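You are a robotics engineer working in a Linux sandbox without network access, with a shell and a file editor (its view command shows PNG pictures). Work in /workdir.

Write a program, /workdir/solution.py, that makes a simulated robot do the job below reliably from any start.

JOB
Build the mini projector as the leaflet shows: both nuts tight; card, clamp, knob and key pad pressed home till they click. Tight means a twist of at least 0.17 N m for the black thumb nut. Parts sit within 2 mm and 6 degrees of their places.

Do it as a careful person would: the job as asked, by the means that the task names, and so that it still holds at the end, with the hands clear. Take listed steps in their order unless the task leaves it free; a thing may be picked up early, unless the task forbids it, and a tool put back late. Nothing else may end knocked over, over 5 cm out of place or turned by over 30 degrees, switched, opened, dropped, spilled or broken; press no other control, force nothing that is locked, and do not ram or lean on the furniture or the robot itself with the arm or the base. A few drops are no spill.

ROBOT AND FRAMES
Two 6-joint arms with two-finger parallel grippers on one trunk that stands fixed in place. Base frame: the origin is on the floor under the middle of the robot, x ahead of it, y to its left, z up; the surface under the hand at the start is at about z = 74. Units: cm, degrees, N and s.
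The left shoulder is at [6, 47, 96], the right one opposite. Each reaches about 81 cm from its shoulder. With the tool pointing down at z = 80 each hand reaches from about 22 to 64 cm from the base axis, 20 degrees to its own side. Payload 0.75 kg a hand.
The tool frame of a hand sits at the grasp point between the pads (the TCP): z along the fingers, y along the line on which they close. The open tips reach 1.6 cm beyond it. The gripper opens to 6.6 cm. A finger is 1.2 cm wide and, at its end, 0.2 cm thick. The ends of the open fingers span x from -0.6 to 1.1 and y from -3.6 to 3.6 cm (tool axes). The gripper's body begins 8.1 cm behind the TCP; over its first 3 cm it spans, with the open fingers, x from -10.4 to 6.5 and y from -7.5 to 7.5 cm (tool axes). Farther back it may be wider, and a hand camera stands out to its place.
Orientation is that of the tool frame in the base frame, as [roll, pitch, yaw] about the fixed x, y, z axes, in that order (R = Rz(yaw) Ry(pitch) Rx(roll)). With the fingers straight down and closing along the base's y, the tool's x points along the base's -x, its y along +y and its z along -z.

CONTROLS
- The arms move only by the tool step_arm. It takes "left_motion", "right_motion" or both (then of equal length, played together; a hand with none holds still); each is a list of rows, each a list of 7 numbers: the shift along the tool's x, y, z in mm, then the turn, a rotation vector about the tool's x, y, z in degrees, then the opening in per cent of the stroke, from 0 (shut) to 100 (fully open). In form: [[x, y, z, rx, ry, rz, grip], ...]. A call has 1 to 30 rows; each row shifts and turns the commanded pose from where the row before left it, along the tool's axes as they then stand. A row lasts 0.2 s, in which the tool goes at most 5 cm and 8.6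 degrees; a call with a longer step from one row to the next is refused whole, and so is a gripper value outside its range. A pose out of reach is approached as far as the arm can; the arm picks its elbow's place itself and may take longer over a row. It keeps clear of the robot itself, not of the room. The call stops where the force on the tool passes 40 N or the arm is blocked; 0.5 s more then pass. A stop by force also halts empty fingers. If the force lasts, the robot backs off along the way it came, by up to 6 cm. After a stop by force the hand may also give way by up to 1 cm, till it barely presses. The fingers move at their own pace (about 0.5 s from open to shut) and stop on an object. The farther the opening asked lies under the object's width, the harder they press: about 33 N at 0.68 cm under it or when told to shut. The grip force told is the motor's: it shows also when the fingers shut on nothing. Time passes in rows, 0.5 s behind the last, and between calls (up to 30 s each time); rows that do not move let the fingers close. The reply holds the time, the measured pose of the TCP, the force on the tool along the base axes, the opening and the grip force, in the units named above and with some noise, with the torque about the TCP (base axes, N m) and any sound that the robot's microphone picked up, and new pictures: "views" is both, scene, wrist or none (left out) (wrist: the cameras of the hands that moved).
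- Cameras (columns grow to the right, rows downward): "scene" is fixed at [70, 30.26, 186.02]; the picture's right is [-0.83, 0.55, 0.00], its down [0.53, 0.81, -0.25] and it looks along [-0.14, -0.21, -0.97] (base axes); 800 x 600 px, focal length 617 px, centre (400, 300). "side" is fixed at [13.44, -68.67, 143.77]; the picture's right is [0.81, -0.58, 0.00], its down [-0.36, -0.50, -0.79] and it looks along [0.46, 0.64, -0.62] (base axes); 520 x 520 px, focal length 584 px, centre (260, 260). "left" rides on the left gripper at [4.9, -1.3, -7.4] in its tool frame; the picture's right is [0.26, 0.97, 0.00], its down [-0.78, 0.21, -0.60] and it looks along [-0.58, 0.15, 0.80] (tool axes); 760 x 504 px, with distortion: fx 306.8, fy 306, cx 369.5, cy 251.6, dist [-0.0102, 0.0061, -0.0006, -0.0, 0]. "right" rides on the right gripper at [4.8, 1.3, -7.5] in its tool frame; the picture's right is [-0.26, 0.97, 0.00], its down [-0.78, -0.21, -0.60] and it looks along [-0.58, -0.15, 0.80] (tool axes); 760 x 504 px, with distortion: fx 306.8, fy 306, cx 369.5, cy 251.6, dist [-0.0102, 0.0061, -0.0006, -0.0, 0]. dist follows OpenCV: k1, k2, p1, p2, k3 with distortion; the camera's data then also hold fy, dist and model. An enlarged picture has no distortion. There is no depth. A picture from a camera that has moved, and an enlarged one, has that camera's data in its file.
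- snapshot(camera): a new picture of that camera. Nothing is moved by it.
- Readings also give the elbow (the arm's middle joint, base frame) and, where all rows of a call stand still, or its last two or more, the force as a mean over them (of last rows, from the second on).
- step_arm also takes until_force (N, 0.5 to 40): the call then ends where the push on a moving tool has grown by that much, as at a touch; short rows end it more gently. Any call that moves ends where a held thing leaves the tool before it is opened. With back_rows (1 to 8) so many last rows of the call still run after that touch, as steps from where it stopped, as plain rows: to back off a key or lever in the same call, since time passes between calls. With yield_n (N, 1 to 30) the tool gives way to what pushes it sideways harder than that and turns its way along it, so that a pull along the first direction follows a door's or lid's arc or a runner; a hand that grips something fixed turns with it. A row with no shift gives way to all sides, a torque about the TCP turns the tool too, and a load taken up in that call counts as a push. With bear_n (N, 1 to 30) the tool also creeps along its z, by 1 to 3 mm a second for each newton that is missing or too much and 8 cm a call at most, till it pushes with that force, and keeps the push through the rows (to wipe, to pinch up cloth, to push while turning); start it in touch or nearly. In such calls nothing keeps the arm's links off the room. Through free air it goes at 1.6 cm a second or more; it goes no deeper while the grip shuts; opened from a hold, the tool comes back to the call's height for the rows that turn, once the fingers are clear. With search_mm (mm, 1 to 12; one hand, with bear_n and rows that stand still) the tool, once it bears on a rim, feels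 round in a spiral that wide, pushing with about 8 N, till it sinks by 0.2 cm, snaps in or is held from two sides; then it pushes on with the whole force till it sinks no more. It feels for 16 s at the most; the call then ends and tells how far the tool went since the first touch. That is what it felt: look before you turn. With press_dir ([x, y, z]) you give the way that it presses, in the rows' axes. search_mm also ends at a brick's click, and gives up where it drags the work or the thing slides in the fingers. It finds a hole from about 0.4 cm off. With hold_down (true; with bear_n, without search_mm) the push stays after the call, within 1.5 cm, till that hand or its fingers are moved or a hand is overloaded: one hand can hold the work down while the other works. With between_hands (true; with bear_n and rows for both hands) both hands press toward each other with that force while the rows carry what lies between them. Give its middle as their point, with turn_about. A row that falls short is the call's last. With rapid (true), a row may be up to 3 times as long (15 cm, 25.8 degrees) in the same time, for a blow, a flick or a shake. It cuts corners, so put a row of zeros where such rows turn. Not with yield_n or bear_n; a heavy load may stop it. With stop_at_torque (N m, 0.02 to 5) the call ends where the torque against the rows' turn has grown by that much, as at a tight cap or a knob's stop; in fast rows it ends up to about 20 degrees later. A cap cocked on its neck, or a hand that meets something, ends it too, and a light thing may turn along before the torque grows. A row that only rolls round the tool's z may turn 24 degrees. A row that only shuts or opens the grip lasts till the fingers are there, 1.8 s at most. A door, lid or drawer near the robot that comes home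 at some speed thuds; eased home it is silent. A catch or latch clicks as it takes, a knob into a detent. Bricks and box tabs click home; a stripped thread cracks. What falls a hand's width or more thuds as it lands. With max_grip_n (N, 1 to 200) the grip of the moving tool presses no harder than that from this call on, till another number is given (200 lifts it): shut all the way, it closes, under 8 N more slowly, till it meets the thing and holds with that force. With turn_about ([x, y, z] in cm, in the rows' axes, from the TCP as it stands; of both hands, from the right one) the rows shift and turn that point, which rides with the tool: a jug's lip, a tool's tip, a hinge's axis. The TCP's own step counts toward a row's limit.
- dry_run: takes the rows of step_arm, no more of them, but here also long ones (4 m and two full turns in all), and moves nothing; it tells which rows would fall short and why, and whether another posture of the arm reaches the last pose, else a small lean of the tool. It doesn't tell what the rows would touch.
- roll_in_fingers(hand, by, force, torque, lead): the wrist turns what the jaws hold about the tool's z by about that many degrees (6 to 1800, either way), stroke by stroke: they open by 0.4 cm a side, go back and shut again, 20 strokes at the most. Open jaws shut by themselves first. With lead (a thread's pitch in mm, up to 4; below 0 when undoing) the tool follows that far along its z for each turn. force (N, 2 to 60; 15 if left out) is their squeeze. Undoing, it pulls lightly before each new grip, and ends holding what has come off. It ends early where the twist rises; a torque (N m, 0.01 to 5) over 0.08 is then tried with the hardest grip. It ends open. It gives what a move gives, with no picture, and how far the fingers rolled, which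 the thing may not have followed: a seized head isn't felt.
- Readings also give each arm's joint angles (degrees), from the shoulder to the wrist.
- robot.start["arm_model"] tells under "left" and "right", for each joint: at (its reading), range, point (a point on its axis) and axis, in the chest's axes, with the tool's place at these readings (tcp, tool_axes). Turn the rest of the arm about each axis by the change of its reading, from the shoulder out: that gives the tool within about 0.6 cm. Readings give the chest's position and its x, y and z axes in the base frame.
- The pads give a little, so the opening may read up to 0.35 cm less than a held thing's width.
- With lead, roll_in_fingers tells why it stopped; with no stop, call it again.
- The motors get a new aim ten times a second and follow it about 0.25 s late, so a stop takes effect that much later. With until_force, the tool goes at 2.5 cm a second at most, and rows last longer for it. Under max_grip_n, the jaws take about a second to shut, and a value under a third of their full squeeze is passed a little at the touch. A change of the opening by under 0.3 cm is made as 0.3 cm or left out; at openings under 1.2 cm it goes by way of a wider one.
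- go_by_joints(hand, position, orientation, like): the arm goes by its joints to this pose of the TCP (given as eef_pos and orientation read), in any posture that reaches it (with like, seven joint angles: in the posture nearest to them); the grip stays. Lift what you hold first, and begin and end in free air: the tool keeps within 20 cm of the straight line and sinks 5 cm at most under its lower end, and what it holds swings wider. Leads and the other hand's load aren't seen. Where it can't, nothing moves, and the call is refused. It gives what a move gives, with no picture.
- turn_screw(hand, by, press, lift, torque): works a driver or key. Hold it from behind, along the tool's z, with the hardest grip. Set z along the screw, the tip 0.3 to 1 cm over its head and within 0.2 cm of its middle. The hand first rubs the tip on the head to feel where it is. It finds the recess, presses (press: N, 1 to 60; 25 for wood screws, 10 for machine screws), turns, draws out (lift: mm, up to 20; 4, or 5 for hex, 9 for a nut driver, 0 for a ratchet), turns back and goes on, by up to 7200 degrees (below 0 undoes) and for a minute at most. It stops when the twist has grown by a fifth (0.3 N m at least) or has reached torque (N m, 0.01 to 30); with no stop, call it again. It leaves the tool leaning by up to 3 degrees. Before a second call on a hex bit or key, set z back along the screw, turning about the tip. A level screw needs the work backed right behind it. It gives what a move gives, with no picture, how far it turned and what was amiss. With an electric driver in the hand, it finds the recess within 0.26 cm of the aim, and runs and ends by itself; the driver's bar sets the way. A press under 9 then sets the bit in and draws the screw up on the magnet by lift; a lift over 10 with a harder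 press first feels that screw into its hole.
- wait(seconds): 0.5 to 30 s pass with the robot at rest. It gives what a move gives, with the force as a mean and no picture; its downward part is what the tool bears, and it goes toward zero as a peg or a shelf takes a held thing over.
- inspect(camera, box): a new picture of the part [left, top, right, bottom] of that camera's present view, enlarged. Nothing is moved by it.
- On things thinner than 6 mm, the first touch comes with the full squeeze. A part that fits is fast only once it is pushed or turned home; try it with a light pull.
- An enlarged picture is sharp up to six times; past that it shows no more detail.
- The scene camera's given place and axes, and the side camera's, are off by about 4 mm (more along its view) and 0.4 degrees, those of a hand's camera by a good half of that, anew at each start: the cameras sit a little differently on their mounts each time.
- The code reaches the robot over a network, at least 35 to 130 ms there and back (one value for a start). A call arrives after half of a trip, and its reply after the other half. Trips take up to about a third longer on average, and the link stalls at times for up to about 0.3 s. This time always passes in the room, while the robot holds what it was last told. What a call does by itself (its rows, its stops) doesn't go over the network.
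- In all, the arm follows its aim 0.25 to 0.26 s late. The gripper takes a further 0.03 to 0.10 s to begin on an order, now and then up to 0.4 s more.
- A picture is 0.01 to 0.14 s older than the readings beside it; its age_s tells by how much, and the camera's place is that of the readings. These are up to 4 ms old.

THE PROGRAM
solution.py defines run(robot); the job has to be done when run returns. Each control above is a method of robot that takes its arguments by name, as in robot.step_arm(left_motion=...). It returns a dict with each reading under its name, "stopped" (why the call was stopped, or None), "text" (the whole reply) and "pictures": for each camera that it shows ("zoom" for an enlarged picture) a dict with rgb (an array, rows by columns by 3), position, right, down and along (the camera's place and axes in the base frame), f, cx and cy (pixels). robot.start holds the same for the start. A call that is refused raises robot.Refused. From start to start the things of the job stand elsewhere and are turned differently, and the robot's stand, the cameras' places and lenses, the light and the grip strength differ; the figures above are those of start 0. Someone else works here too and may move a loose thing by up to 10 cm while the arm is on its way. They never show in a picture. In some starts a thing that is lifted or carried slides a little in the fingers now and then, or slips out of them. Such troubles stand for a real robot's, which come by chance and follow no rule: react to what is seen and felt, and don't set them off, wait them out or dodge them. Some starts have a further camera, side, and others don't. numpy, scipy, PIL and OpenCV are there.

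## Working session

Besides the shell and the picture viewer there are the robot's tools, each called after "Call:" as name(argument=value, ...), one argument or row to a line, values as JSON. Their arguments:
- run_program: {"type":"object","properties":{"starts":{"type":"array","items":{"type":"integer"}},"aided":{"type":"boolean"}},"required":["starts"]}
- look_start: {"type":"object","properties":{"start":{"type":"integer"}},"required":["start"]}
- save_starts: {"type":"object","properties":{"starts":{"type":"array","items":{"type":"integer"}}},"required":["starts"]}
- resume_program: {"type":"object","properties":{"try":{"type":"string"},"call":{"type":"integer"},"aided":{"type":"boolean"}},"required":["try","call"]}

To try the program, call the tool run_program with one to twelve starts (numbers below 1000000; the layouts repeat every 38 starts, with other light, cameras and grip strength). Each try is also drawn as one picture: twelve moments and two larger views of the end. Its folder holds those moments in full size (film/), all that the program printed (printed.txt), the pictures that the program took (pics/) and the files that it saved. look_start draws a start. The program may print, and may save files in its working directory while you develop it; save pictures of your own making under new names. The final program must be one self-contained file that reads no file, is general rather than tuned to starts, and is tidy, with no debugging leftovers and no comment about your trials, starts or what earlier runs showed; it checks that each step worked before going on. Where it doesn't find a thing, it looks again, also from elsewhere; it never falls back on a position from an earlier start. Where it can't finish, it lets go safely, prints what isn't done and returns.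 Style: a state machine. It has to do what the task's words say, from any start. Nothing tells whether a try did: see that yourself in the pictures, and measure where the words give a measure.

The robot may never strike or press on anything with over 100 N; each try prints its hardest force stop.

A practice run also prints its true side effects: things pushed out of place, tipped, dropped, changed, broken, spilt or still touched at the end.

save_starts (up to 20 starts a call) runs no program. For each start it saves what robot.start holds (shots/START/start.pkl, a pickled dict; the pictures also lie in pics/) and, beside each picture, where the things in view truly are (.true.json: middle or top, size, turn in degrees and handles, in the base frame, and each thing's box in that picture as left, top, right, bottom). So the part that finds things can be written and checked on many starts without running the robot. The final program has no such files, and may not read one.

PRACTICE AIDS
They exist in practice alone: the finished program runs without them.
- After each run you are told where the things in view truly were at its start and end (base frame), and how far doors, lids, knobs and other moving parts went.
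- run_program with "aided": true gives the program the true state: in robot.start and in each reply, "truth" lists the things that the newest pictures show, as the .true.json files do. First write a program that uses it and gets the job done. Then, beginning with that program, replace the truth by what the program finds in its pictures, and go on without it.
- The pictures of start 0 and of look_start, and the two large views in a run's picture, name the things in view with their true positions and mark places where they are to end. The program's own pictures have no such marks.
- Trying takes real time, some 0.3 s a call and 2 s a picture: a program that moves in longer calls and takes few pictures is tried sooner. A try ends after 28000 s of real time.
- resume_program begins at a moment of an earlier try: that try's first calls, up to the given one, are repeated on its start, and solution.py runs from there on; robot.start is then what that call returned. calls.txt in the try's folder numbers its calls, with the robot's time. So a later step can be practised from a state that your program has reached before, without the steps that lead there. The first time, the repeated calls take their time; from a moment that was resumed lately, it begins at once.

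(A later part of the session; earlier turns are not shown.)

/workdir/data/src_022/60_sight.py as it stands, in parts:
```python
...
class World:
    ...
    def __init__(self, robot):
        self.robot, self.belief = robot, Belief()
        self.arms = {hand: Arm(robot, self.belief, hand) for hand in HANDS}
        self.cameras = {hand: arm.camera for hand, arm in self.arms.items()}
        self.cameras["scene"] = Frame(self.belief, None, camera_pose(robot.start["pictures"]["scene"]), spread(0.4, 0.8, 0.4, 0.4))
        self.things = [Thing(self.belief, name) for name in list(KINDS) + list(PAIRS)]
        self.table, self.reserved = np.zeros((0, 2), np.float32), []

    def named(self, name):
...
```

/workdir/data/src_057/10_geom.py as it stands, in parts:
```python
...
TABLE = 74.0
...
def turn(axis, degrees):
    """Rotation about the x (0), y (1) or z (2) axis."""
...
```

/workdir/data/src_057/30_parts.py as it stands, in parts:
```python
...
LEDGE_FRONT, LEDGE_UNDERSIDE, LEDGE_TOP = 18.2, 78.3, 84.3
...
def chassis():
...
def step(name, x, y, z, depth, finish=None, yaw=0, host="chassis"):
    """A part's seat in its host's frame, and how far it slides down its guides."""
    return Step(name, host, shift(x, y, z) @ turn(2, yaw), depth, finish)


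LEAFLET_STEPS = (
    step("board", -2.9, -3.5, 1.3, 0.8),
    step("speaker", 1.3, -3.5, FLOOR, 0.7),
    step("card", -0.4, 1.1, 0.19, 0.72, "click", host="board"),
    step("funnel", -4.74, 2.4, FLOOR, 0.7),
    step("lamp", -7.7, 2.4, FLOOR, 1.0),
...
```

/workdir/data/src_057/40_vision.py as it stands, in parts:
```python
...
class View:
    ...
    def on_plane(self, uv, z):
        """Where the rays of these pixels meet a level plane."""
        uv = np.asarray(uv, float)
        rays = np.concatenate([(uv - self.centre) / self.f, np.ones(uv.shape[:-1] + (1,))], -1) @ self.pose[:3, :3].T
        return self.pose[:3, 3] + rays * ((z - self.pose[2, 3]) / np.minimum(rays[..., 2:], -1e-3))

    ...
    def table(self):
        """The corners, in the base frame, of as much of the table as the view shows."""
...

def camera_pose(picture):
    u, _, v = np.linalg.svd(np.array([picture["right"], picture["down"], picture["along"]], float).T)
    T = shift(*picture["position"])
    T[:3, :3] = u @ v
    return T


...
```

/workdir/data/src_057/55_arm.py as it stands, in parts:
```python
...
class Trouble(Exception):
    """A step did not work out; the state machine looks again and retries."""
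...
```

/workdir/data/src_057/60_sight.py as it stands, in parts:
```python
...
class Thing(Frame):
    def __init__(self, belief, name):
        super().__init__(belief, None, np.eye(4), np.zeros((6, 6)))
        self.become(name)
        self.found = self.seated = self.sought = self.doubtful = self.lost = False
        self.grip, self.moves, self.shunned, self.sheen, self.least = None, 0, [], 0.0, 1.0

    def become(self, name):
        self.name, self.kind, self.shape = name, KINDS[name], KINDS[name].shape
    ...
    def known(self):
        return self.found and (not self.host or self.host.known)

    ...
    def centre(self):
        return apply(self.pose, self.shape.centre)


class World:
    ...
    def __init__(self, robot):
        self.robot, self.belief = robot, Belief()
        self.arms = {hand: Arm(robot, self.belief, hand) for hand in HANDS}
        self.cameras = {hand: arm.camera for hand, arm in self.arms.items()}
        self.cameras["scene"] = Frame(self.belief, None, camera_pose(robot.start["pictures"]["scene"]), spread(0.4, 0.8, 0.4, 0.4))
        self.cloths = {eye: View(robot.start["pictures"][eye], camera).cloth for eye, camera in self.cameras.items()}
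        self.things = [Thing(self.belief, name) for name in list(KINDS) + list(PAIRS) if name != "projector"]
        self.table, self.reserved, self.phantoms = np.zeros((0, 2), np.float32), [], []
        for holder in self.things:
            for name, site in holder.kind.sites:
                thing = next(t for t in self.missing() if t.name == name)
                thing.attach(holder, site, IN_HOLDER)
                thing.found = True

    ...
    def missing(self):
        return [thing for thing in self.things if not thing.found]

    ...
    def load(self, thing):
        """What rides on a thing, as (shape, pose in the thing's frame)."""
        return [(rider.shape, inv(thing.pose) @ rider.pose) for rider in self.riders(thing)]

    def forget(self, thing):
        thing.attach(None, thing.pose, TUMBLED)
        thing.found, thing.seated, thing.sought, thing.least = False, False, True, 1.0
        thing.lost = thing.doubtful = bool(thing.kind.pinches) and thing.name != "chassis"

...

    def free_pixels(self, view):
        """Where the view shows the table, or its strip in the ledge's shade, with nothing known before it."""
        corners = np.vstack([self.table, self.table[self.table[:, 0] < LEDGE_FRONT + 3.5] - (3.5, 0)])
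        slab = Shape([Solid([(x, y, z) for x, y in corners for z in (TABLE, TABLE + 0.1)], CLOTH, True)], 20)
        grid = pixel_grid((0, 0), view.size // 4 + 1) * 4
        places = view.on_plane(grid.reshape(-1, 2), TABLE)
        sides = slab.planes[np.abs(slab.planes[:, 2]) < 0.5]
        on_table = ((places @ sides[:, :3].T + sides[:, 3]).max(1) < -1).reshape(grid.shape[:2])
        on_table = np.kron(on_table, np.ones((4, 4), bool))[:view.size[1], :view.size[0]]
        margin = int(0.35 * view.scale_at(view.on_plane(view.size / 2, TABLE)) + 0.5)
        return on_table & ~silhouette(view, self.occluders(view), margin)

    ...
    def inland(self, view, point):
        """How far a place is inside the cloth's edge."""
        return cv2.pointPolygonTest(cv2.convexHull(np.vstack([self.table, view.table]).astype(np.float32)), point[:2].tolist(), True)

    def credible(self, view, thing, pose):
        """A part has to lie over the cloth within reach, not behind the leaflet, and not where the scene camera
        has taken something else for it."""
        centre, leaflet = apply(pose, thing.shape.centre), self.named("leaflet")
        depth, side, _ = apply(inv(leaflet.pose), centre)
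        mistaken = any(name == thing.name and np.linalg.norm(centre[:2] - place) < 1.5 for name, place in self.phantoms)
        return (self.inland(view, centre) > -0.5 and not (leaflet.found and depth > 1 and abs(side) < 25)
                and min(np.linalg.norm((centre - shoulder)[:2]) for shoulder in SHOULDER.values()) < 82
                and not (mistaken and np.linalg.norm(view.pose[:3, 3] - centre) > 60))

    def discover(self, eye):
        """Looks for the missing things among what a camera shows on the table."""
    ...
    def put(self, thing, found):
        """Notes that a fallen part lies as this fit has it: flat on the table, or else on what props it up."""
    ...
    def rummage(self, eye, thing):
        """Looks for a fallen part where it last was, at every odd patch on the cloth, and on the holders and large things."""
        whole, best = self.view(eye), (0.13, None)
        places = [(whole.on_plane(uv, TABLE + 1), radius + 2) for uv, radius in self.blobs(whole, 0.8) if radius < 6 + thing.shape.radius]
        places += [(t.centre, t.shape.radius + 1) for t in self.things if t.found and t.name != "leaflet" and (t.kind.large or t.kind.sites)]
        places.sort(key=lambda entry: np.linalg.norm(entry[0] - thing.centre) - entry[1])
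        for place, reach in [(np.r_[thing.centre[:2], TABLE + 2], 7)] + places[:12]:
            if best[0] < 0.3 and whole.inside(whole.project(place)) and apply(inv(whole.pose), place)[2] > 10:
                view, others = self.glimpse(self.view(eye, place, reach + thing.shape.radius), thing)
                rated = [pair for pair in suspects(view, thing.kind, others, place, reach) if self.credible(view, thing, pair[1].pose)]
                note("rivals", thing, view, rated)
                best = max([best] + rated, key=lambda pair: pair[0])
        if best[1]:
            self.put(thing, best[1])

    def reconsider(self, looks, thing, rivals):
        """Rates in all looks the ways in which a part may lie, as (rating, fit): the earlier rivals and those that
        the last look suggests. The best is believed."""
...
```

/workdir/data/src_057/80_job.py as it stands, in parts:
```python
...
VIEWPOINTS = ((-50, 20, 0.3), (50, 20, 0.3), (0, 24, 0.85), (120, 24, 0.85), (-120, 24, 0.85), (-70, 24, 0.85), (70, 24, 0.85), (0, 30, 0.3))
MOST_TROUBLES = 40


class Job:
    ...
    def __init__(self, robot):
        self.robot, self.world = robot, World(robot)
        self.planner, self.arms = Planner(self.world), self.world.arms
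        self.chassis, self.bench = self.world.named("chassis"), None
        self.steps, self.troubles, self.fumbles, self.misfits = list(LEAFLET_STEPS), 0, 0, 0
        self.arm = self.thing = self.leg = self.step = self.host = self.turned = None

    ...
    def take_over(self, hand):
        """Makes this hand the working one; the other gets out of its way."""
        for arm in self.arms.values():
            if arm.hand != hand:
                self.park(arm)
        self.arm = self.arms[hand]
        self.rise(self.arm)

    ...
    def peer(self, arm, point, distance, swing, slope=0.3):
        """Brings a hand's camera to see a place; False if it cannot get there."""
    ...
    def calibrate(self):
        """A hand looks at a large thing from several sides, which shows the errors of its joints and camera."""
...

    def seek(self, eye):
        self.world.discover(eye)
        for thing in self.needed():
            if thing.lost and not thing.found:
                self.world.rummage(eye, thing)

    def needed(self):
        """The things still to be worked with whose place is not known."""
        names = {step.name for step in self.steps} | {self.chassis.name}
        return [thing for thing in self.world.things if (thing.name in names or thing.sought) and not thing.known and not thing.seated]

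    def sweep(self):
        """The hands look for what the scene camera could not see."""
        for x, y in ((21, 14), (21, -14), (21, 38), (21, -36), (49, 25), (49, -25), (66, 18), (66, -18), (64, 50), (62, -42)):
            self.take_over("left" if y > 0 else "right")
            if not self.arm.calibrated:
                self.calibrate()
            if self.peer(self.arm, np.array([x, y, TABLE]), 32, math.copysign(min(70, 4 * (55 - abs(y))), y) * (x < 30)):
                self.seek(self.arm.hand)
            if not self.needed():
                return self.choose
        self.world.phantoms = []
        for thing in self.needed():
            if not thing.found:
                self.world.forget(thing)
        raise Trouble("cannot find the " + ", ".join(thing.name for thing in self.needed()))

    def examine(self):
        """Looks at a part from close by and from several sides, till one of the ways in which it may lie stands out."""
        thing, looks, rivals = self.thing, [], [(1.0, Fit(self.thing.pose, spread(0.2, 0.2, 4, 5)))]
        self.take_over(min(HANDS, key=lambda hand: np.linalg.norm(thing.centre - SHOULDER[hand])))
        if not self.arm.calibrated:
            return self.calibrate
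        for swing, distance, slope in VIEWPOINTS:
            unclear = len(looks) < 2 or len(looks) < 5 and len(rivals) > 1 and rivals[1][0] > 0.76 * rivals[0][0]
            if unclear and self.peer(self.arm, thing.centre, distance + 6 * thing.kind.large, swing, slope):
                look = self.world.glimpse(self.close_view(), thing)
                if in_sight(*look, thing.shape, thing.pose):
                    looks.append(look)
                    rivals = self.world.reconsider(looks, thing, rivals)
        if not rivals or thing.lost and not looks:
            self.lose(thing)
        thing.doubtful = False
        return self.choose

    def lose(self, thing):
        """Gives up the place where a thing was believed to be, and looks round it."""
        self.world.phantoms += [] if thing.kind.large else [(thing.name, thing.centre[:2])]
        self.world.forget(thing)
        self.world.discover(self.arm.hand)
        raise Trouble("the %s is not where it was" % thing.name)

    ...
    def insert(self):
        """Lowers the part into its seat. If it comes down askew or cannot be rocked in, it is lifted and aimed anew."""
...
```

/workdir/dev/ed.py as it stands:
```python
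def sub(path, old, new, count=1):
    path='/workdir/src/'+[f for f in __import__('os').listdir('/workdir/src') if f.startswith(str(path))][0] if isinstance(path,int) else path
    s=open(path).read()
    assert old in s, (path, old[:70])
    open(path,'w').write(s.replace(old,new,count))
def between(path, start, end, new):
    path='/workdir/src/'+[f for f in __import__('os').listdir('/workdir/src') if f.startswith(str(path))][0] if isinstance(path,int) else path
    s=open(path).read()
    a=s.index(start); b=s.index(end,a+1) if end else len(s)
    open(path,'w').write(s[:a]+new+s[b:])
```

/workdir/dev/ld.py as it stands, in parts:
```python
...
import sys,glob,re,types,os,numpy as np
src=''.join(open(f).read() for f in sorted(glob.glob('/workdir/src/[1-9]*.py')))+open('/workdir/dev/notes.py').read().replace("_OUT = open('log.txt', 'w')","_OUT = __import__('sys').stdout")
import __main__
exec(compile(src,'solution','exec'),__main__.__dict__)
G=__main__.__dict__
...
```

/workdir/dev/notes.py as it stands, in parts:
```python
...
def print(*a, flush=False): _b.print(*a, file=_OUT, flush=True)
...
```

View /tmp/s.png

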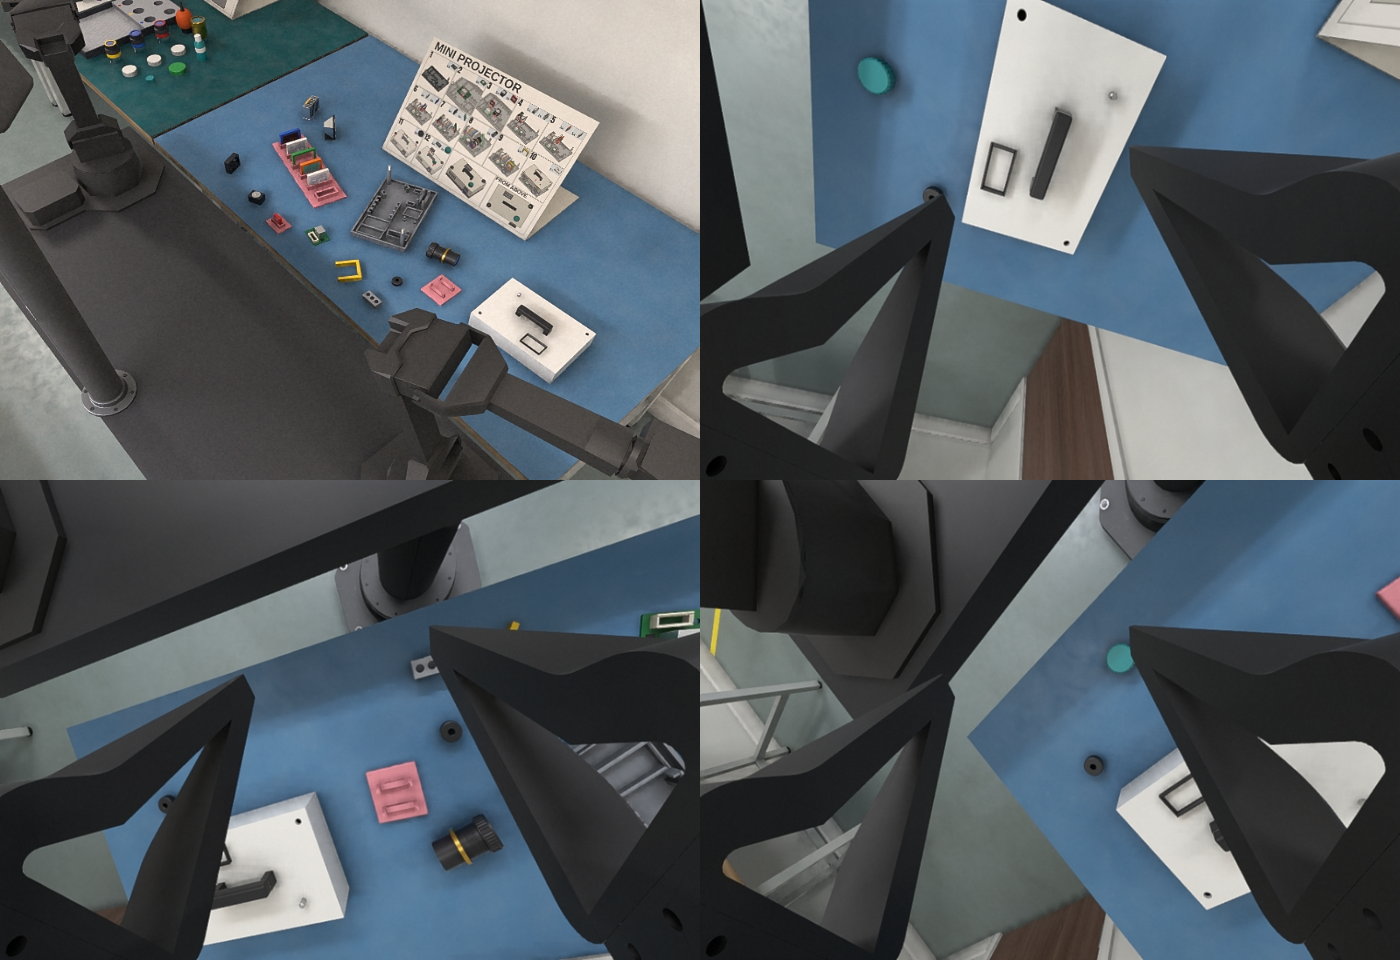

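```bash
cd /workdir; export OMP_NUM_THREADS=1 OPENBLAS_NUM_THREADS=1; cat dev/ld.py | head -40; cat > dev/t_hull.py <<'E'
import sys; sys.path.insert(0,'/workdir/dev')
from ld import *
import json,cv2,types
def pic(f):
    d=json.load(open(f)); d['rgb']=cv2.imread(f.replace('.json','.png'))[...,::-1].copy(); return d
def view(f):
    p=pic(f); return G['View'](p,types.SimpleNamespace(pose=G['camera_pose'](p)))
if __name__=='__main__':
    D='/workdir/data/pics_057_148/'
    for n in ('000_scene','004_zoom','043_zoom','051_zoom','064_zoom'):
        v=view(D+n+'.json'); print(n,v.table.round(0).tolist())
    print('knob',view(D+'000_scene.json').on_plane((539,480),75))
E
python dev/t_hull.py; python - <<'E'
import json,glob,re,numpy as np
seen={}
for f in glob.glob('/workdir/runs/*/pics/000_scene.json')+glob.glob('/workdir/shots/*/pics/000_scene.json'):
    s=int(re.findall(r'(?:start|shots/)(\d+)',f)[0]); d=json.load(open(f)); seen[s]=(np.round(d['position']).astype(int).tolist(),round(d['f']),'dist' in d)
print(len(seen))
for s,v in sorted(seen.items(),key=lambda kv:kv[1][0][0]):
    if v[0][0]<10: print(s,v,end='; ')
E
```

```text
# load a saved job state: job=state('031_start18', call=None)
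import sys,glob,re,types,os,numpy as np
src=''.join(open(f).read() for f in sorted(glob.glob('/workdir/src/[1-9]*.py')))+open('/workdir/dev/notes.py').read().replace("_OUT = open('log.txt', 'w')","_OUT = __import__('sys').stdout")
import __main__
exec(compile(src,'solution','exec'),__main__.__dict__)
G=__main__.__dict__
def state(run,call=None):
    fs=sorted(glob.glob('/workdir/runs/%s/s*.pkl'%run),key=lambda f:int(re.findall(r's(\d+)\.pkl',f)[0]))
    f=[x for x in fs if call is None or int(re.findall(r's(\d+)\.pkl',x)[0])<=call][-1]
    proxy=G['_Proxy'](types.SimpleNamespace(start={},Refused=KeyError))
    job,proxy.start,c=G['_load'](f,proxy); G['_J'][0]=job; print('state',c)
    for t in job.world.things: t.__dict__.setdefault('doubtful',False); t.__dict__.setdefault('lost',False); t.__dict__.setdefault('least',1.0)
    job.world.__dict__.setdefault('phantoms',[])
    for v in proxy.start['pictures'].values(): v['rgb']=np.zeros(v['shape'],np.uint8)
    return job
000_scene [[95.0, 51.0], [95.0, 62.0], [94.0, 63.0], [88.0, 64.0], [87.0, 64.0], [47.0, 63.0], [26.0, 63.0], [26.0, 62.0], [25.0, 62.0], [25.0, 60.0], [25.0, 57.0], [25.0, 32.0], [25.0, 11.0], [25.0, 0.0], [25.0, -8.0], [25.0, -9.0], [25.0, -54.0], [26.0, -54.0], [28.0, -56.0], [28.0, -57.0], [29.0, -57.0], [34.0, -57.0], [36.0, -57.0], [53.0, -57.0], [69.0, -57.0], [77.0, -52.0], [88.0, -45.0], [92.0, -42.0], [93.0, -42.0], [95.0, -40.0], [95.0, -40.0], [95.0, -37.0], [95.0, -23.0], [95.0, -10.0], [95.0, 48.0]]
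004_zoom [[95.0, -14.0], [95.0, 62.0], [94.0, 63.0], [91.0, 63.0], [85.0, 63.0], [61.0, 63.0], [37.0, 63.0], [31.0, 63.0], [27.0, 63.0], [26.0, 63.0], [26.0, 62.0], [25.0, 62.0], [25.0, 60.0], [25.0, 57.0], [25.0, 32.0], [25.0, 11.0], [25.0, -7.0], [25.0, -17.0], [44.0, -55.0], [44.0, -56.0], [44.0, -56.0], [45.0, -56.0], [45.0, -57.0], [46.0, -57.0], [49.0, -57.0], [52.0, -57.0], [53.0, -57.0], [69.0, -57.0], [77.0, -52.0], [88.0, -45.0], [92.0, -42.0], [93.0, -42.0], [95.0, -40.0], [95.0, -40.0], [95.0, -37.0], [95.0, -23.0]]
043_zoom [[94.0, -60.0], [82.0, -22.0], [80.0, -21.0], [79.0, -21.0], [76.0, -19.0], [75.0, -18.0], [64.0, -17.0], [62.0, -17.0], [55.0, -20.0], [26.0, -33.0], [25.0, -33.0], [25.0, -33.0], [25.0, -34.0], [24.0, -36.0], [24.0, -38.0], [24.0, -44.0], [24.0, -51.0], [24.0, -59.0], [24.0, -59.0], [25.0, -59.0], [25.0, -59.0], [60.0, -60.0], [91.0, -61.0], [93.0, -61.0], [94.0, -60.0]]
051_zoom [[65.0, -4.0], [65.0, -1.0], [65.0, 0.0], [64.0, 1.0], [31.0, 11.0], [31.0, 11.0], [30.0, 11.0], [29.0, 11.0], [28.0, 11.0], [25.0, 12.0], [25.0, 12.0], [24.0, 12.0], [24.0, 12.0], [24.0, 12.0], [24.0, 11.0], [24.0, -8.0], [24.0, -9.0], [24.0, -12.0], [25.0, -23.0], [25.0, -27.0], [25.0, -30.0], [25.0, -31.0], [63.0, -54.0], [64.0, -54.0], [64.0, -43.0], [65.0, -20.0], [65.0, -6.0], [65.0, -4.0]]
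064_zoom [[67.0, -41.0], [41.0, -21.0], [37.0, -19.0], [34.0, -17.0], [33.0, -17.0], [33.0, -17.0], [32.0, -17.0], [25.0, -23.0], [24.0, -24.0], [24.0, -25.0], [24.0, -25.0], [24.0, -25.0], [24.0, -59.0], [25.0, -60.0], [25.0, -60.0], [27.0, -60.0], [30.0, -60.0], [32.0, -60.0], [46.0, -60.0], [52.0, -60.0], [64.0, -60.0], [64.0, -60.0], [64.0, -59.0], [64.0, -57.0], [67.0, -42.0], [67.0, -42.0]]
knob [ 30.69794311 -35.29201036  75.        ]
159
148 ([-24, -65, 192], 824, False); 145 ([-18, 4, 218], 824, False); 86 ([-14, -2, 214], 824, False); 57 ([-13, 31, 218], 824, False); 113 ([-12, -12, 216], 824, False); 229 ([-11, 11, 212], 824, False); 1 ([-11, 2, 211], 824, False); 134 ([-10, -1, 211], 824, False); 233 ([-9, 14, 215], 824, False); 46 ([-9, 20, 214], 824, False); 10 ([-9, -10, 215], 824, False); 14 ([-8, -4, 217], 824, False); 39 ([-7, -11, 210], 824, False); 103 ([-5, -7, 217], 824, False); 36 ([-5, 1, 219], 824, False); 230 ([-4, -24, 217], 824, False); 136 ([-4, 6, 213], 824, False); 19 ([-4, 27, 221], 824, False); 102 ([-3, 2, 185], 652, False); 128 ([-3, 11, 218], 824, False); 21 ([-3, 0, 185], 769, False); 108 ([-3, 23, 218], 824, False); 142 ([-2, -17, 210], 824, False); 52 ([-2, -3, 219], 824, False); 28 ([-2, 2, 212], 824, False); 135 ([-1, -23, 218], 824, False); 50 ([-1, 3, 217], 824, False); 8 ([0, 25, 216], 824, False); 110 ([0, -11, 183], 651, False); 13 ([0, 10, 207], 824, False); 137 ([1, -8, 183], 714, False); 107 ([2, -36, 217], 824, False); 49 ([2, 5, 217], 824, False); 20 ([2, 43, 210], 824, False); 34 ([2, 35, 217], 754, False); 23 ([3, 0, 184], 732, False); 235 ([3, -3, 222], 810, False); 118 ([5, 10, 183], 812, False); 115 ([6, -12, 213], 824, False); 132 ([6, 0, 223], 824, False); 89 ([6, 46, 218], 824, False); 38 ([6, 44, 215], 824, False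); 104 ([7, -1, 214], 824, False); 225 ([7, -23, 214], 824, False); 111 ([8, 4, 215], 824, False); 219 ([8, -23, 180], 634, False); 236 ([9, -9, 182], 685, False); 5 ([9, 21, 183], 731, False); 
```

```bash
cd /workdir; grep -n "table\b\|\.room(" src/70_plan.py src/46_hunt.py src/45_match.py src/80_job.py | head -30; sed -n 1,60p src/70_plan.py; cat dev/notes.py | head -170
```

```text
src/70_plan.py:118:        """Free poses on the table, and the room round each; with most, only at so many roomy and handy spots."""
src/70_plan.py:121:        room = self.world.room(spots[:, :2, 3], thing, *without)
src/70_plan.py:128:        room = self.world.room(np.einsum("nij,kj->nki", poses[:, :2, :3], grid) + poses[:, None, :2, 3], thing, *without).min(1)
src/70_plan.py:184:                table = onward.pop()
src/70_plan.py:185:                rest = table.min(1)
src/70_plan.py:192:                route.append((h, g, node, table[h, :, g].argmin(), totals[h, g]))
src/70_plan.py:204:        """One carry with a makeshift grip to the best of these poses on the table."""
src/70_plan.py:259:    def to_table(self, thing, goals, worth):
src/70_plan.py:260:        """A plan that ends at the best of these poses on the table."""
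src/70_plan.py:271:        return self.to_table(thing, stations, tolls + costs.min((0, 2)) + np.linalg.norm(stations[:, :2, 3] - thing.centre[:2], axis=1) / 50)
src/46_hunt.py:79:    """The pose moved along the eye's ray to where the shape first is clear of the table and of the other things."""
src/46_hunt.py:128:    With nothing near enough to prop it up, it lies flat on the table."""
src/80_job.py:172:        """Both arms stand aside and the scene camera looks the table over."""
src/80_job.py:276:            return self.planner.to_table(self.chassis, self.bench[None], np.zeros(1))[1]
src/80_job.py:297:        """The legs for a thing that is already in the hand: on to its goal, or else down on the table."""
src/80_job.py:302:            legs = self.planner.to_table(self.chassis, self.bench[None], np.zeros(1))[1]
src/80_job.py:694:        """Lowers what is held till it touches a free part of the table, and opens the fingers."""
src/80_job.py:702:        room = np.minimum(self.world.room(spots, thing) - thing.shape.radius, 4)


# ---------------------------------------------------------------- choosing grips, hands and places

TRAVEL_HEIGHT = TABLE + 9.0
LEANS = (0, 12, 25, 37, 45, 52, 65, 78)
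HAND_CORNERS = np.array([(x, s * y, z) for s in (1, -1) for x, y, z in (
    (-0.143, 0, TIP), (0.855, 0, TIP), (-2.8, 3.3, -5), (2.9, 3.3, -4.6), (-2.2, 7.6, -7.6), (3, 7.6, -7.6), (7, 3.5, -6.6), (-10.4, 4, -8.1))])
GRIP = np.dtype([("pose", float, (4, 4)), ("axis", float, 3), ("width", float), ("span", float), ("cost", float), ("dip", float)])
REGRASP, LEDGE_GUARD = 2.0, 1.4

Leg = collections.namedtuple("Leg", "hand grip spare goal final")


@functools.lru_cache(maxsize=None)
def grips_of(name, makeshift=False):
    """Tool poses in a kind's own frame. Makeshift grips meet its faces at an angle, or take it by its very edge,
    and only serve to fetch it."""
    kind, grips = KINDS[name], []
    closing, half = (turn(2, 90), np.eye(4), turn(0, 90)), (kind.shape.high - kind.shape.low) / 2
    point = PINCH * (0, 1, 1) if name == "nut" else PINCH
    spins = kind.twins[:len(kind.twins) // 2] if len(kind.twins) > 2 else [np.eye(4)]
    slants = list(itertools.product((0, 2), (-45, -30, -15, 15, 30, 45))) if makeshift else [(0, 0)]
    pinches = [*itertools.product(kind.pinches, slants)] + [(pinch, (0, 0)) for pinch in edge_pinches(kind) if makeshift]
    for ((axis, middle, width, cost), (about, slant)), spin in itertools.product(pinches, spins):
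        face = np.abs(closing[axis][:3, 2 - about]) @ half
        span = width / math.cos(slant * DEG) + 1.2 * abs(math.tan(slant * DEG))
        if span < FULL_OPENING - 0.6 and width / 2 * abs(math.tan(slant * DEG)) < face:
            base = spin @ shift(*middle) @ closing[axis]
            grips += [(base @ turn(about, slant) @ turn(1, quarter + lean) @ flip @ shift(*-point), base[:3, 1], width, span,
                       cost + abs(slant) / 15, 0) for quarter, lean, flip in itertools.product(range(0, 360, 90), LEANS, HALF_TURN)]
    return np.array(grips, GRIP).view(np.recarray)


def edge_pinches(kind):
    """A small kind's pinches moved out toward its edges and corners, where it still is as wide as they expect."""
    shape, found = kind.shape, []
    for axis, middle, width, cost in () if kind.large else kind.pinches:
        places = [[at] if k == axis else [at, shape.low[k] + 0.4, shape.high[k] - 0.4] for k, at in enumerate(middle)]
        for place in itertools.product(*places):
            pads = [np.add(place, side * (width / 2 - 0.1) * np.eye(3)[axis])[None] for side in (1, -1)]
            if np.abs(np.subtract(place, middle)).max() > 0.2 and all(shape.distance(pad, 1.0) < 0.08 for pad in pads):
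                found.append((axis, place, width, cost + 0.7 + np.linalg.norm(np.subtract(place, shape.centre)) / 4))
    return found


def lift_for(shape, poses):
    """How far a thing has to be lifted to pass over all others."""
    return np.maximum(5.0, TRAVEL_HEIGHT - (poses[..., 2, :3] @ shape.vertices.T).min(-1) - poses[..., 2, 3])


def way_out(tool):
    """The steepest way up that runs along the fingers' faces; from under the ledge, the way along the fingers."""
    x, _, z = apply(tool, HAND_CORNERS).T
    return -tool[:3, 2] if ((x < LEDGE_FRONT + LEDGE_GUARD) & (z < LEDGE_TOP)).any() else unit(UP - tool[2, 1] * tool[:3, 1])


def grip_costs(shape, poses, grips):
    """What it costs each hand to hold a thing at these poses with each grip, and to lift it from there."""
    upward = np.einsum("nk,gkj->ngj", poses[:, 2, :3], grips.pose[:, :3, 1:3])


import pickle, io, os, time as _t, traceback
_N = [0]; _J = [None]; _SERVO = []; _T0 = _t.process_time(); _LOG = []; _VIEWS = []; _CALLS = [0]; _TRUTH = [[]]
_TN = dict(chassis='chassis', lamp='lamp', funnel='funnel', fan='fan', board='board', speaker='speaker', lens='projector lens', cover='cover', card='card', clamp='clamp', nut='nut', mirror='mirror', knob='knob', keypad='key', projector='#')
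_TN.update({'white plate': 'grooved', 'orange plate': 'orange', 'blue plate': 'blue'})
import builtins as _b
_OUT = open('log.txt', 'w')
def print(*a, flush=False): _b.print(*a, file=_OUT, flush=True)
def _f(v, n=2): return '[' + ' '.join('%.*f' % (n, x) for x in np.ravel(v)) + ']'
Arm.force = property(lambda s: np.array(s.reply.get(s.hand + '_mean force', s.reply[s.hand + '_contact_force'])))
def _opt(name, default=None): return globals().get('DEV_' + name, default)
class _Proxy:
    def __init__(s, robot, start=None): s._r = robot; s.start = start or robot.start; s.Refused = robot.Refused
    def __getattr__(s, name):
        f = getattr(s._r, name)
        def call(**k):
            r = f(**k); _CALLS[0] += 1
            if 'truth' in r and r.get('pictures'): _TRUTH[0] = r['truth']; _moved(r['truth'])
            if name not in ('inspect', 'snapshot'):
                _LOG.append((_CALLS[0], name, k, {a: b for a, b in r.items() if a not in ('pictures', 'truth')}))
                extra = [l for l in r['text'].split('\n') if not l.startswith(('left_', 'right_', 'clock', 'chest', 'left joints', 'right joints', 'stops so far'))]
                if extra and name != 'go_by_joints': print('   TEXT c%d' % _CALLS[0], ' | '.join(extra)[:500])
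            return r
        return call
def _true(t):
    c = [np.array(x['centre']) for x in _TRUTH[0] if _TN.get(t.name, '#') in x['name']]
    return min(c, key=lambda p: np.linalg.norm(p - t.centre)) if c else None
def _ref(s):
    for n, k in KINDS.items():
        if k.shape is s: return n
    for n in ('PALM', 'PLATFORM', 'UPPER_LINK', 'FORE_LINK'):
        if globals()[n] is s: return n
    return ('jaws', round(2 * np.abs(s.solids[0].points[:, 1]).min(), 2))
def _shot(tag, view, shape, pose):
    _N[0] += 1
    im = (255 * (view.rgb / 255.) ** 0.7).astype(np.uint8); w = _J[0].world
    others = [(s, T) for s, T in w.occluders(view) if s is not shape or gap(T, pose)[0] > 1.5]
    for u in Outline(view, shape, pose, others, 900).uv: cv2.circle(im, (int(round(u[0])), int(round(u[1]))), 1, (255, 0, 0) if 'card' not in tag else (0, 255, 255), -1)
    cv2.putText(im, '%d %s' % (_N[0], tag), (5, 22), 0, 0.8, (255, 255, 0), 2)
    cv2.imwrite('o%03d.jpg' % _N[0], im[..., ::-1]); return _N[0]
class _P(pickle.Pickler):
    def persistent_id(s, o):
        if isinstance(o, _Proxy): return ('robot',)
        if isinstance(o, type) and globals().get(o.__name__) is o: return ('g', o.__name__)
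        if isinstance(o, Kind): return ('k', [n for n, k in KINDS.items() if k is o][0])
        if isinstance(o, Shape) and _ref(o) in KINDS: return ('s', _ref(o))
        if isinstance(o, Step): return ('t', [i for i, x in enumerate(LEAFLET_STEPS) if x is o][0])
def _load(path, proxy):
    class U(pickle.Unpickler):
        def persistent_load(s, p): return {'robot': lambda: proxy, 'g': lambda: globals()[p[1]], 'k': lambda: KINDS[p[1]], 's': lambda: KINDS[p[1]].shape, 't': lambda: LEAFLET_STEPS[p[1]]}[p[0]]()
    return U(open(path, 'rb')).load()
def _flush():
    pickle.dump(_LOG, open('log.pkl', 'wb')); pickle.dump(_VIEWS, open('views.pkl', 'wb'))
def _keep(n, t, v, F):
    if _opt('VIEWS'):
        w = _J[0].world; same = [x for x in _VIEWS if x['id'] == id(v) and x['call'] == _CALLS[0]]
        _VIEWS.append(dict(n=n, id=id(v), call=_CALLS[0], jpg=same[0]['jpg'] if same else cv2.imencode('.jpg', v.rgb, [1, 94, cv2.IMWRITE_JPEG_SAMPLING_FACTOR, 0x111111])[1], f=v.f, centre=v.centre, camera=v.pose, name=t.name, pose=t.pose,
                       parent=type(t.parent).__name__, doubt=w.doubt(v.camera, t, t.shape) if hasattr(v.camera, 'sway') else None, fit=F.pose, merit=F.merit, truth=_TRUTH[0], others=[(_ref(s), T) for s, T in w.occluders(v, t)], riders=[(x.name, inv(t.pose) @ x.pose) for x in w.riders(t)]))
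_LAST = {}
def _moved(truth):
    job = _J[0]
    for x in truth:
        c = np.array(x['centre']); old = _LAST.setdefault(x['name'], [])
        if old and min(np.linalg.norm(c - o) for o in old) > 0.45 and not (job and job.holding and _TN.get(job.thing.name, '#') in x['name']):
            print('   TRUTH c%d %s %s -> %s tilt %s yaw %s' % (_CALLS[0], x['name'], _f(min(old, key=lambda o: np.linalg.norm(c - o)), 1), _f(c, 1), x.get('tilt'), x.get('yaw')))
    for name in {x['name'] for x in truth}:
        if not (job and job.holding and _TN.get(job.thing.name, '#') in name): _LAST[name] = [np.array(x['centre']) for x in truth if x['name'] == name] + (_LAST[name][:3] if 'groov' in name else [])
def note(kind, *a):
    if kind != 'servo' and _SERVO: print('   servo', ' '.join(_SERVO)); _SERVO.clear()
    if kind == 'state':
        job = _J[0] = a[0]
        print('%s t=%.0f cpu=%.0f c%d' % (a[1].upper(), max(x.reply['clock'] for x in job.arms.values()), _t.process_time() - _T0, _CALLS[0]), flush=True)
        if a[1] == 'choose' and _opt('SAVE'):
            st = job.robot.start; st = dict(st, pictures={k: dict(v, rgb=np.broadcast_to(np.uint8(0), v['rgb'].shape)) for k, v in st['pictures'].items()})
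            for v in st['pictures'].values(): v['shape'] = v.pop('rgb').shape
            for x in job.arms.values(): x.reply = {k: v for k, v in x.reply.items() if k != 'pictures'}
            _P(open('s%d.pkl' % _CALLS[0], 'wb')).dump((job, st, _CALLS[0]))
        if a[1] == 'choose': _flush()
        if job.troubles > _opt('TROUBLES', 99) or _CALLS[0] > _opt('CALLS', 1600) or (job.steps and job.steps[0].name == _opt('UNTIL')): raise SystemExit
    elif kind == 'measure':
        t, v, F = a; d = offset(t.shape, t.pose, F.pose); w = _J[0].world; tr = _true(t)
        n = _shot('%s %.2f' % (t.name, F.merit), v, t.shape, F.pose)
        print('   see #%d %s %.2f d=%s %s' % (n, t.name, F.merit, _f(d[:3] * 10, 1), _f(d[3:] / DEG, 1)), '' if tr is None else 'err ' + _f(10 * (apply(F.pose, t.shape.centre) - tr), 0))
        _keep(n, t, v, F)
    elif kind == 'rivals':
        t, v, R = a; tr = [x for x in _TRUTH[0] if _TN.get(t.name, '#') in x['name']]; tr = min(tr, key=lambda x: np.linalg.norm(np.array(x['centre']) - t.centre), default={})
        n = _shot('%s rivals' % t.name, v, t.shape, R[0][1].pose if R else t.pose); _keep(n, t, v, R[0][1] if R else Fit(t.pose))
        if _VIEWS: _VIEWS[-1]['rivals'] = [(m, f.pose) for m, f in R]
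        print('   RIVALS #%d %s' % (n, t.name), ' '.join('r%d:%.2f' % (t.kind.rest_near(f.pose)[0], m) for m, f in R[:4]), _f(apply(R[0][1].pose, t.shape.centre), 1) if R else '', '| tilt %.0f true' % (math.acos(np.clip(R[0][1].pose[2, 2], -1, 1)) / DEG if R else -1), tr.get('tilt'), tr.get('centre'))
    elif kind == 'fingers': print('   fingers %.2f' % a[2].merit, _f(to_twist(inv(a[0].pose) @ a[2].pose)[:3]))
    elif kind == 'enter': print('   enter %s %.2f' % (a[0], a[3]), _f(a[2].pose[:2, 3], 1), round(heading(a[2].pose)))
    elif kind == 'bench': print('   bench %.1f -> %.1f' % a)
    elif kind == 'servo': _SERVO.append(_f(a[1] * 10, 1))
    elif kind == 'plan':
        print('   plan', a[0].thing.name, ' + '.join('%s w%.1f%s lean%.0f->(%.0f,%.0f)%.0f' % (l.hand, l.grip.width, '~' if l.grip.span > l.grip.width else '', math.acos(min(1, -(a[0].thing.pose @ l.grip.pose)[2, 2])) / DEG, *l.goal[:2, 3], math.acos(min(1, -(l.goal @ l.grip.pose)[2, 2])) / DEG) for l in a[1]))
    elif kind == 'grip': print('   grip %.2f of %.2f f=%s' % (a[0].arm.opening, a[0].leg.grip.width, a[0].arm.reply[a[0].arm.hand + '_gripper_force']))
    elif kind == 'descend': print('   DOWN h %.2f of %.2f xy%s F%s %s' % (a[1], a[2], _f(a[3][:2] * 10, 1), _f(a[0].arm.force, 0), 'RIM' if a[1] > a[2] - 0.25 else ''))
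    elif kind == 'rock': print('   ROCK%d h %.2f -> %.2f xy%s F%s %s' % (a[1], a[2], a[0].height(), _f(a[0].arm.miss(a[0].goal(), a[0].thing.local[:3, 3])[:2] * 10, 1), _f(a[0].arm.force, 0), 'CLICK' if 'snap' in a[0].arm.heard else ''))
    elif kind == 'audit':
        print('   audit %s %d of %d' % (a[0].name, a[1], a[2]))
    elif kind == 'stroke': x = a[0].arm; print('   stroke %.2f twist %.2f z %.2f q6 %.0f open %.2f f %s F%s' % (a[1], x.twist, x.pose[2, 3], x.joints.read[5], x.opening, x.reply[x.hand + '_gripper_force'], _f(x.force, 0)), _f(apply(inv(x.pose) @ a[0].host.pose, a[0].step.seat[:3, 3])), (a[2] or '')[30:70])
    elif kind == 'press': print('   press %d h %.2f F%s %s' % (a[1], a[2], _f(a[0].arm.force, 0), 'CLICK' if 'snap' in a[0].arm.heard else ''))
    elif kind == 'verify':
        c, v, snug, loose, bare = a; t = c.thing; best = copy.copy(c.rivals[0] if c.rivals else snug); H = t.host.pose; best.pose = H @ best.pose
        e = offset(t.shape, H @ c.seat, best.pose); n = _shot('%s %.2f' % (t.name, best.merit), v, t.shape, best.pose); _keep(n, t, v, best)
        print('   VERIFY #%d %s snug %.2f loose %.2f lead %+.3f %s %s' % (n, t.name, snug.merit, loose.merit, c.lead, _f(e[:3] * 10, 1), _f(e[3:] / DEG, 1)), 'bare %.2f' % bare)
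    elif kind == 'seated':
        t = a[0].thing; c = [x for x in _TRUTH[0] if 'chassis' in x['name']]; tr = _true(t)
        if c and tr is not None:
            C = shift(*c[0]['centre'][:2], TABLE) @ turn(2, c[0]['yaw']); e = apply(inv(C), tr) - apply(inv(a[0].chassis.pose), t.centre)
            print('   SEATED %s %s%s' % (t.name, _f(e * 10, 1), ' OFF' if np.abs(e).max() > 0.2 else ''))
    elif kind != 'guess': print('   ' + kind, *[_f(x) if isinstance(x, np.ndarray) else '%.2f' % x if isinstance(x, float) else x for x in a])
def run(robot):
    proxy = _Proxy(robot)
    try:
        if _opt('RESUME'):
            job, proxy.start, _CALLS[0] = _load('/workdir/runs/' + _opt('RESUME'), proxy)
            for v in proxy.start['pictures'].values(): v['rgb'] = np.zeros(v['shape'], np.uint8)
            for t in job.world.things: t.__dict__.setdefault('sought', False); t.__dict__.setdefault('doubtful', False); t.__dict__.setdefault('lost', not t.found); t.__dict__.setdefault('least', 1.0)
            job.__dict__.setdefault('turned', None); job.__dict__.setdefault('misfits', 0); job.world.__dict__.setdefault('phantoms', [])
            job.survey = lambda: (job.__dict__.pop('survey'), job.choose)[1]; job.survey.__name__ = 'resumed'
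        else: job = Job(proxy)
        if _opt('ONLY'): job.steps = [s for s in job.steps if s.name in _opt('ONLY')]
        if _opt('HOOK'): _opt('HOOK')(job)
        job.run()
    except SystemExit: print('dev stop')
    except Exception: print(traceback.format_exc()[-900:]); _b.print('CRASH')
    finally: _flush()
```

```bash
cd /workdir/dev; export OMP_NUM_THREADS=1 OPENBLAS_NUM_THREADS=1; cat ed.py; python - <<'E'
from ed import *
sub(60,'''        self.grip, self.moves, self.shunned, self.sheen, self.least = None, 0, [], 0.0, 1.0
''','''        self.grip, self.moves, self.shunned, self.sheen, self.least = None, 0, [], 0.0, 1.0
        self.hunts, self.phantoms = 0, []
''')
sub(60,'''        self.table, self.reserved, self.phantoms = np.zeros((0, 2), np.float32), [], []
''','''        self.table, self.reserved = np.zeros((0, 2), np.float32), []
''')
sub(60,'''    def free_pixels(self, view):
        """Where the view shows the table, or its strip in the ledge's shade, with nothing known before it."""
        corners = np.vstack([self.table, self.table[self.table[:, 0] < LEDGE_FRONT + 3.5] - (3.5, 0)])
''','''    def cloth_edge(self, view):
        """The corners of the cloth, as far as the first survey and this view show it."""
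        return cv2.convexHull(np.vstack([self.table, view.table]).astype(np.float32))[:, 0]

    def free_pixels(self, view):
        """Where the view shows the table, or its strip in the ledge's shade, with nothing known before it."""
        corners = self.cloth_edge(view)
        corners = np.vstack([corners, corners[corners[:, 0] < LEDGE_FRONT + 3.5] - (3.5, 0)])
''')
sub(60,'''        return cv2.pointPolygonTest(cv2.convexHull(np.vstack([self.table, view.table]).astype(np.float32)), point[:2].tolist(), True)
''','''        return cv2.pointPolygonTest(self.cloth_edge(view), point[:2].tolist(), True)
''')
sub(60,'''        mistaken = any(name == thing.name and np.linalg.norm(centre[:2] - place) < 1.5 for name, place in self.phantoms)
''','''        mistaken = any(np.linalg.norm(centre[:2] - place) < 1.5 for place in thing.phantoms)
''')
sub(60,'''        if best[1]:
            self.put(thing, best[1])
''','''        if best[1]:
            self.put(thing, best[1])
        elif eye == "scene":
            thing.phantoms = []
''')
sub(80,'''MOST_TROUBLES = 40
''','''SWEEP = ((21, 14), (21, -14), (21, 38), (21, -36), (49, 25), (49, -25), (66, 18), (66, -18), (64, 50), (62, -42))
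MOST_TROUBLES = 40
''')
sub(80,'''        self.steps, self.troubles, self.fumbles, self.misfits = list(LEAFLET_STEPS), 0, 0, 0
''','''        self.steps = list(LEAFLET_STEPS)
        self.troubles = self.fumbles = self.misfits = self.swept = 0
''')
between(80,'''    def seek(self, eye):''','''    def examine(self):''','''    def seek(self, eye):
        """Looks for what is missing. Every third hunt for a fallen part is left to the hands."""
        self.world.discover(eye)
        for thing in self.needed():
            if thing.lost and not thing.found:
                thing.hunts += eye == "scene"
                if eye != "scene" or thing.hunts % 3:
                    self.world.rummage(eye, thing)

    def needed(self):
        """The things still to be worked with whose place is not known. One that was often hunted for waits for its turn."""
        names = [self.chassis.name] + [step.name for step in self.steps]
        return [thing for thing in self.world.things if not thing.known and not thing.seated
                and (thing.sought or thing.name in (names if thing.hunts < 5 else names[:2]))]

    def sweep(self):
        """The hands look for what the scene camera could not see, from another side in each round."""
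        for _ in SWEEP:
            (x, y), veer = SWEEP[self.swept % len(SWEEP)], (0, -35, 35)[self.swept // len(SWEEP) % 3]
            self.swept += 1
            self.take_over("left" if y > 0 else "right")
            if not self.arm.calibrated:
                self.calibrate()
            swing = math.copysign(min(70, 4 * (55 - abs(y))), y) * (x < 30)
            if any(self.peer(self.arm, np.array([x, y, TABLE]), 32, swing + extra) for extra in (veer, 0)):
                self.seek(self.arm.hand)
            if not self.needed():
                return self.choose
        for thing in self.needed():
            if not thing.found:
                self.world.forget(thing)
        raise Trouble("cannot find the " + ", ".join(thing.name for thing in self.needed()))

''')
sub(80,'''        self.world.phantoms += [] if thing.kind.large else [(thing.name, thing.centre[:2])]
''','''        thing.phantoms.append(thing.centre[:2])
''')
E
cd ..; grep -n "phantoms\|credible" src/*.py dev/notes.py dev/ld.py; sed -n '/def seek/,/def examine/p' src/80_job.py | tail -8; grep -c "out of reach" runs/05[0-6]*/log.txt runs/04[0-8]*/log.txt | grep -v ":0"
```

```text
def sub(path, old, new, count=1):
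    path='/workdir/src/'+[f for f in __import__('os').listdir('/workdir/src') if f.startswith(str(path))][0] if isinstance(path,int) else path
    s=open(path).read()
    assert old in s, (path, old[:70])
    open(path,'w').write(s.replace(old,new,count))
def between(path, start, end, new):
    path='/workdir/src/'+[f for f in __import__('os').listdir('/workdir/src') if f.startswith(str(path))][0] if isinstance(path,int) else path
    s=open(path).read()
    a=s.index(start); b=s.index(end,a+1) if end else len(s)
    open(path,'w').write(s[:a]+new+s[b:])
src/60_sight.py:27:        self.hunts, self.phantoms = 0, []
src/60_sight.py:300:    def credible(self, view, thing, pose):
src/60_sight.py:305:        mistaken = any(np.linalg.norm(centre[:2] - place) < 1.5 for place in thing.phantoms)
src/60_sight.py:328:                if (thing and merit > 0.2 and (thing.kind.large or self.credible(view, thing, found.pose))
src/60_sight.py:367:                rated = [pair for pair in suspects(view, thing.kind, others, place, reach) if self.credible(view, thing, pair[1].pose)]
src/60_sight.py:373:            thing.phantoms = []
src/60_sight.py:381:        rivals = [pair for pair in rivals if pair[0] > 0.13 and self.credible(view, thing, pair[1].pose)]
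src/80_job.py:235:        thing.phantoms.append(thing.centre[:2])
dev/notes.py:121:            job.__dict__.setdefault('turned', None); job.__dict__.setdefault('misfits', 0); job.world.__dict__.setdefault('phantoms', [])
dev/ld.py:13:    job.world.__dict__.setdefault('phantoms',[])
            if not self.needed():
                return self.choose
        for thing in self.needed():
            if not thing.found:
                self.world.forget(thing)
        raise Trouble("cannot find the " + ", ".join(thing.name for thing in self.needed()))

    def examine(self):
runs/050_start214/log.txt:1
runs/054_start232/log.txt:3
runs/042_start100/log.txt:1
runs/042_start94/log.txt:1
runs/042_start97/log.txt:1
```

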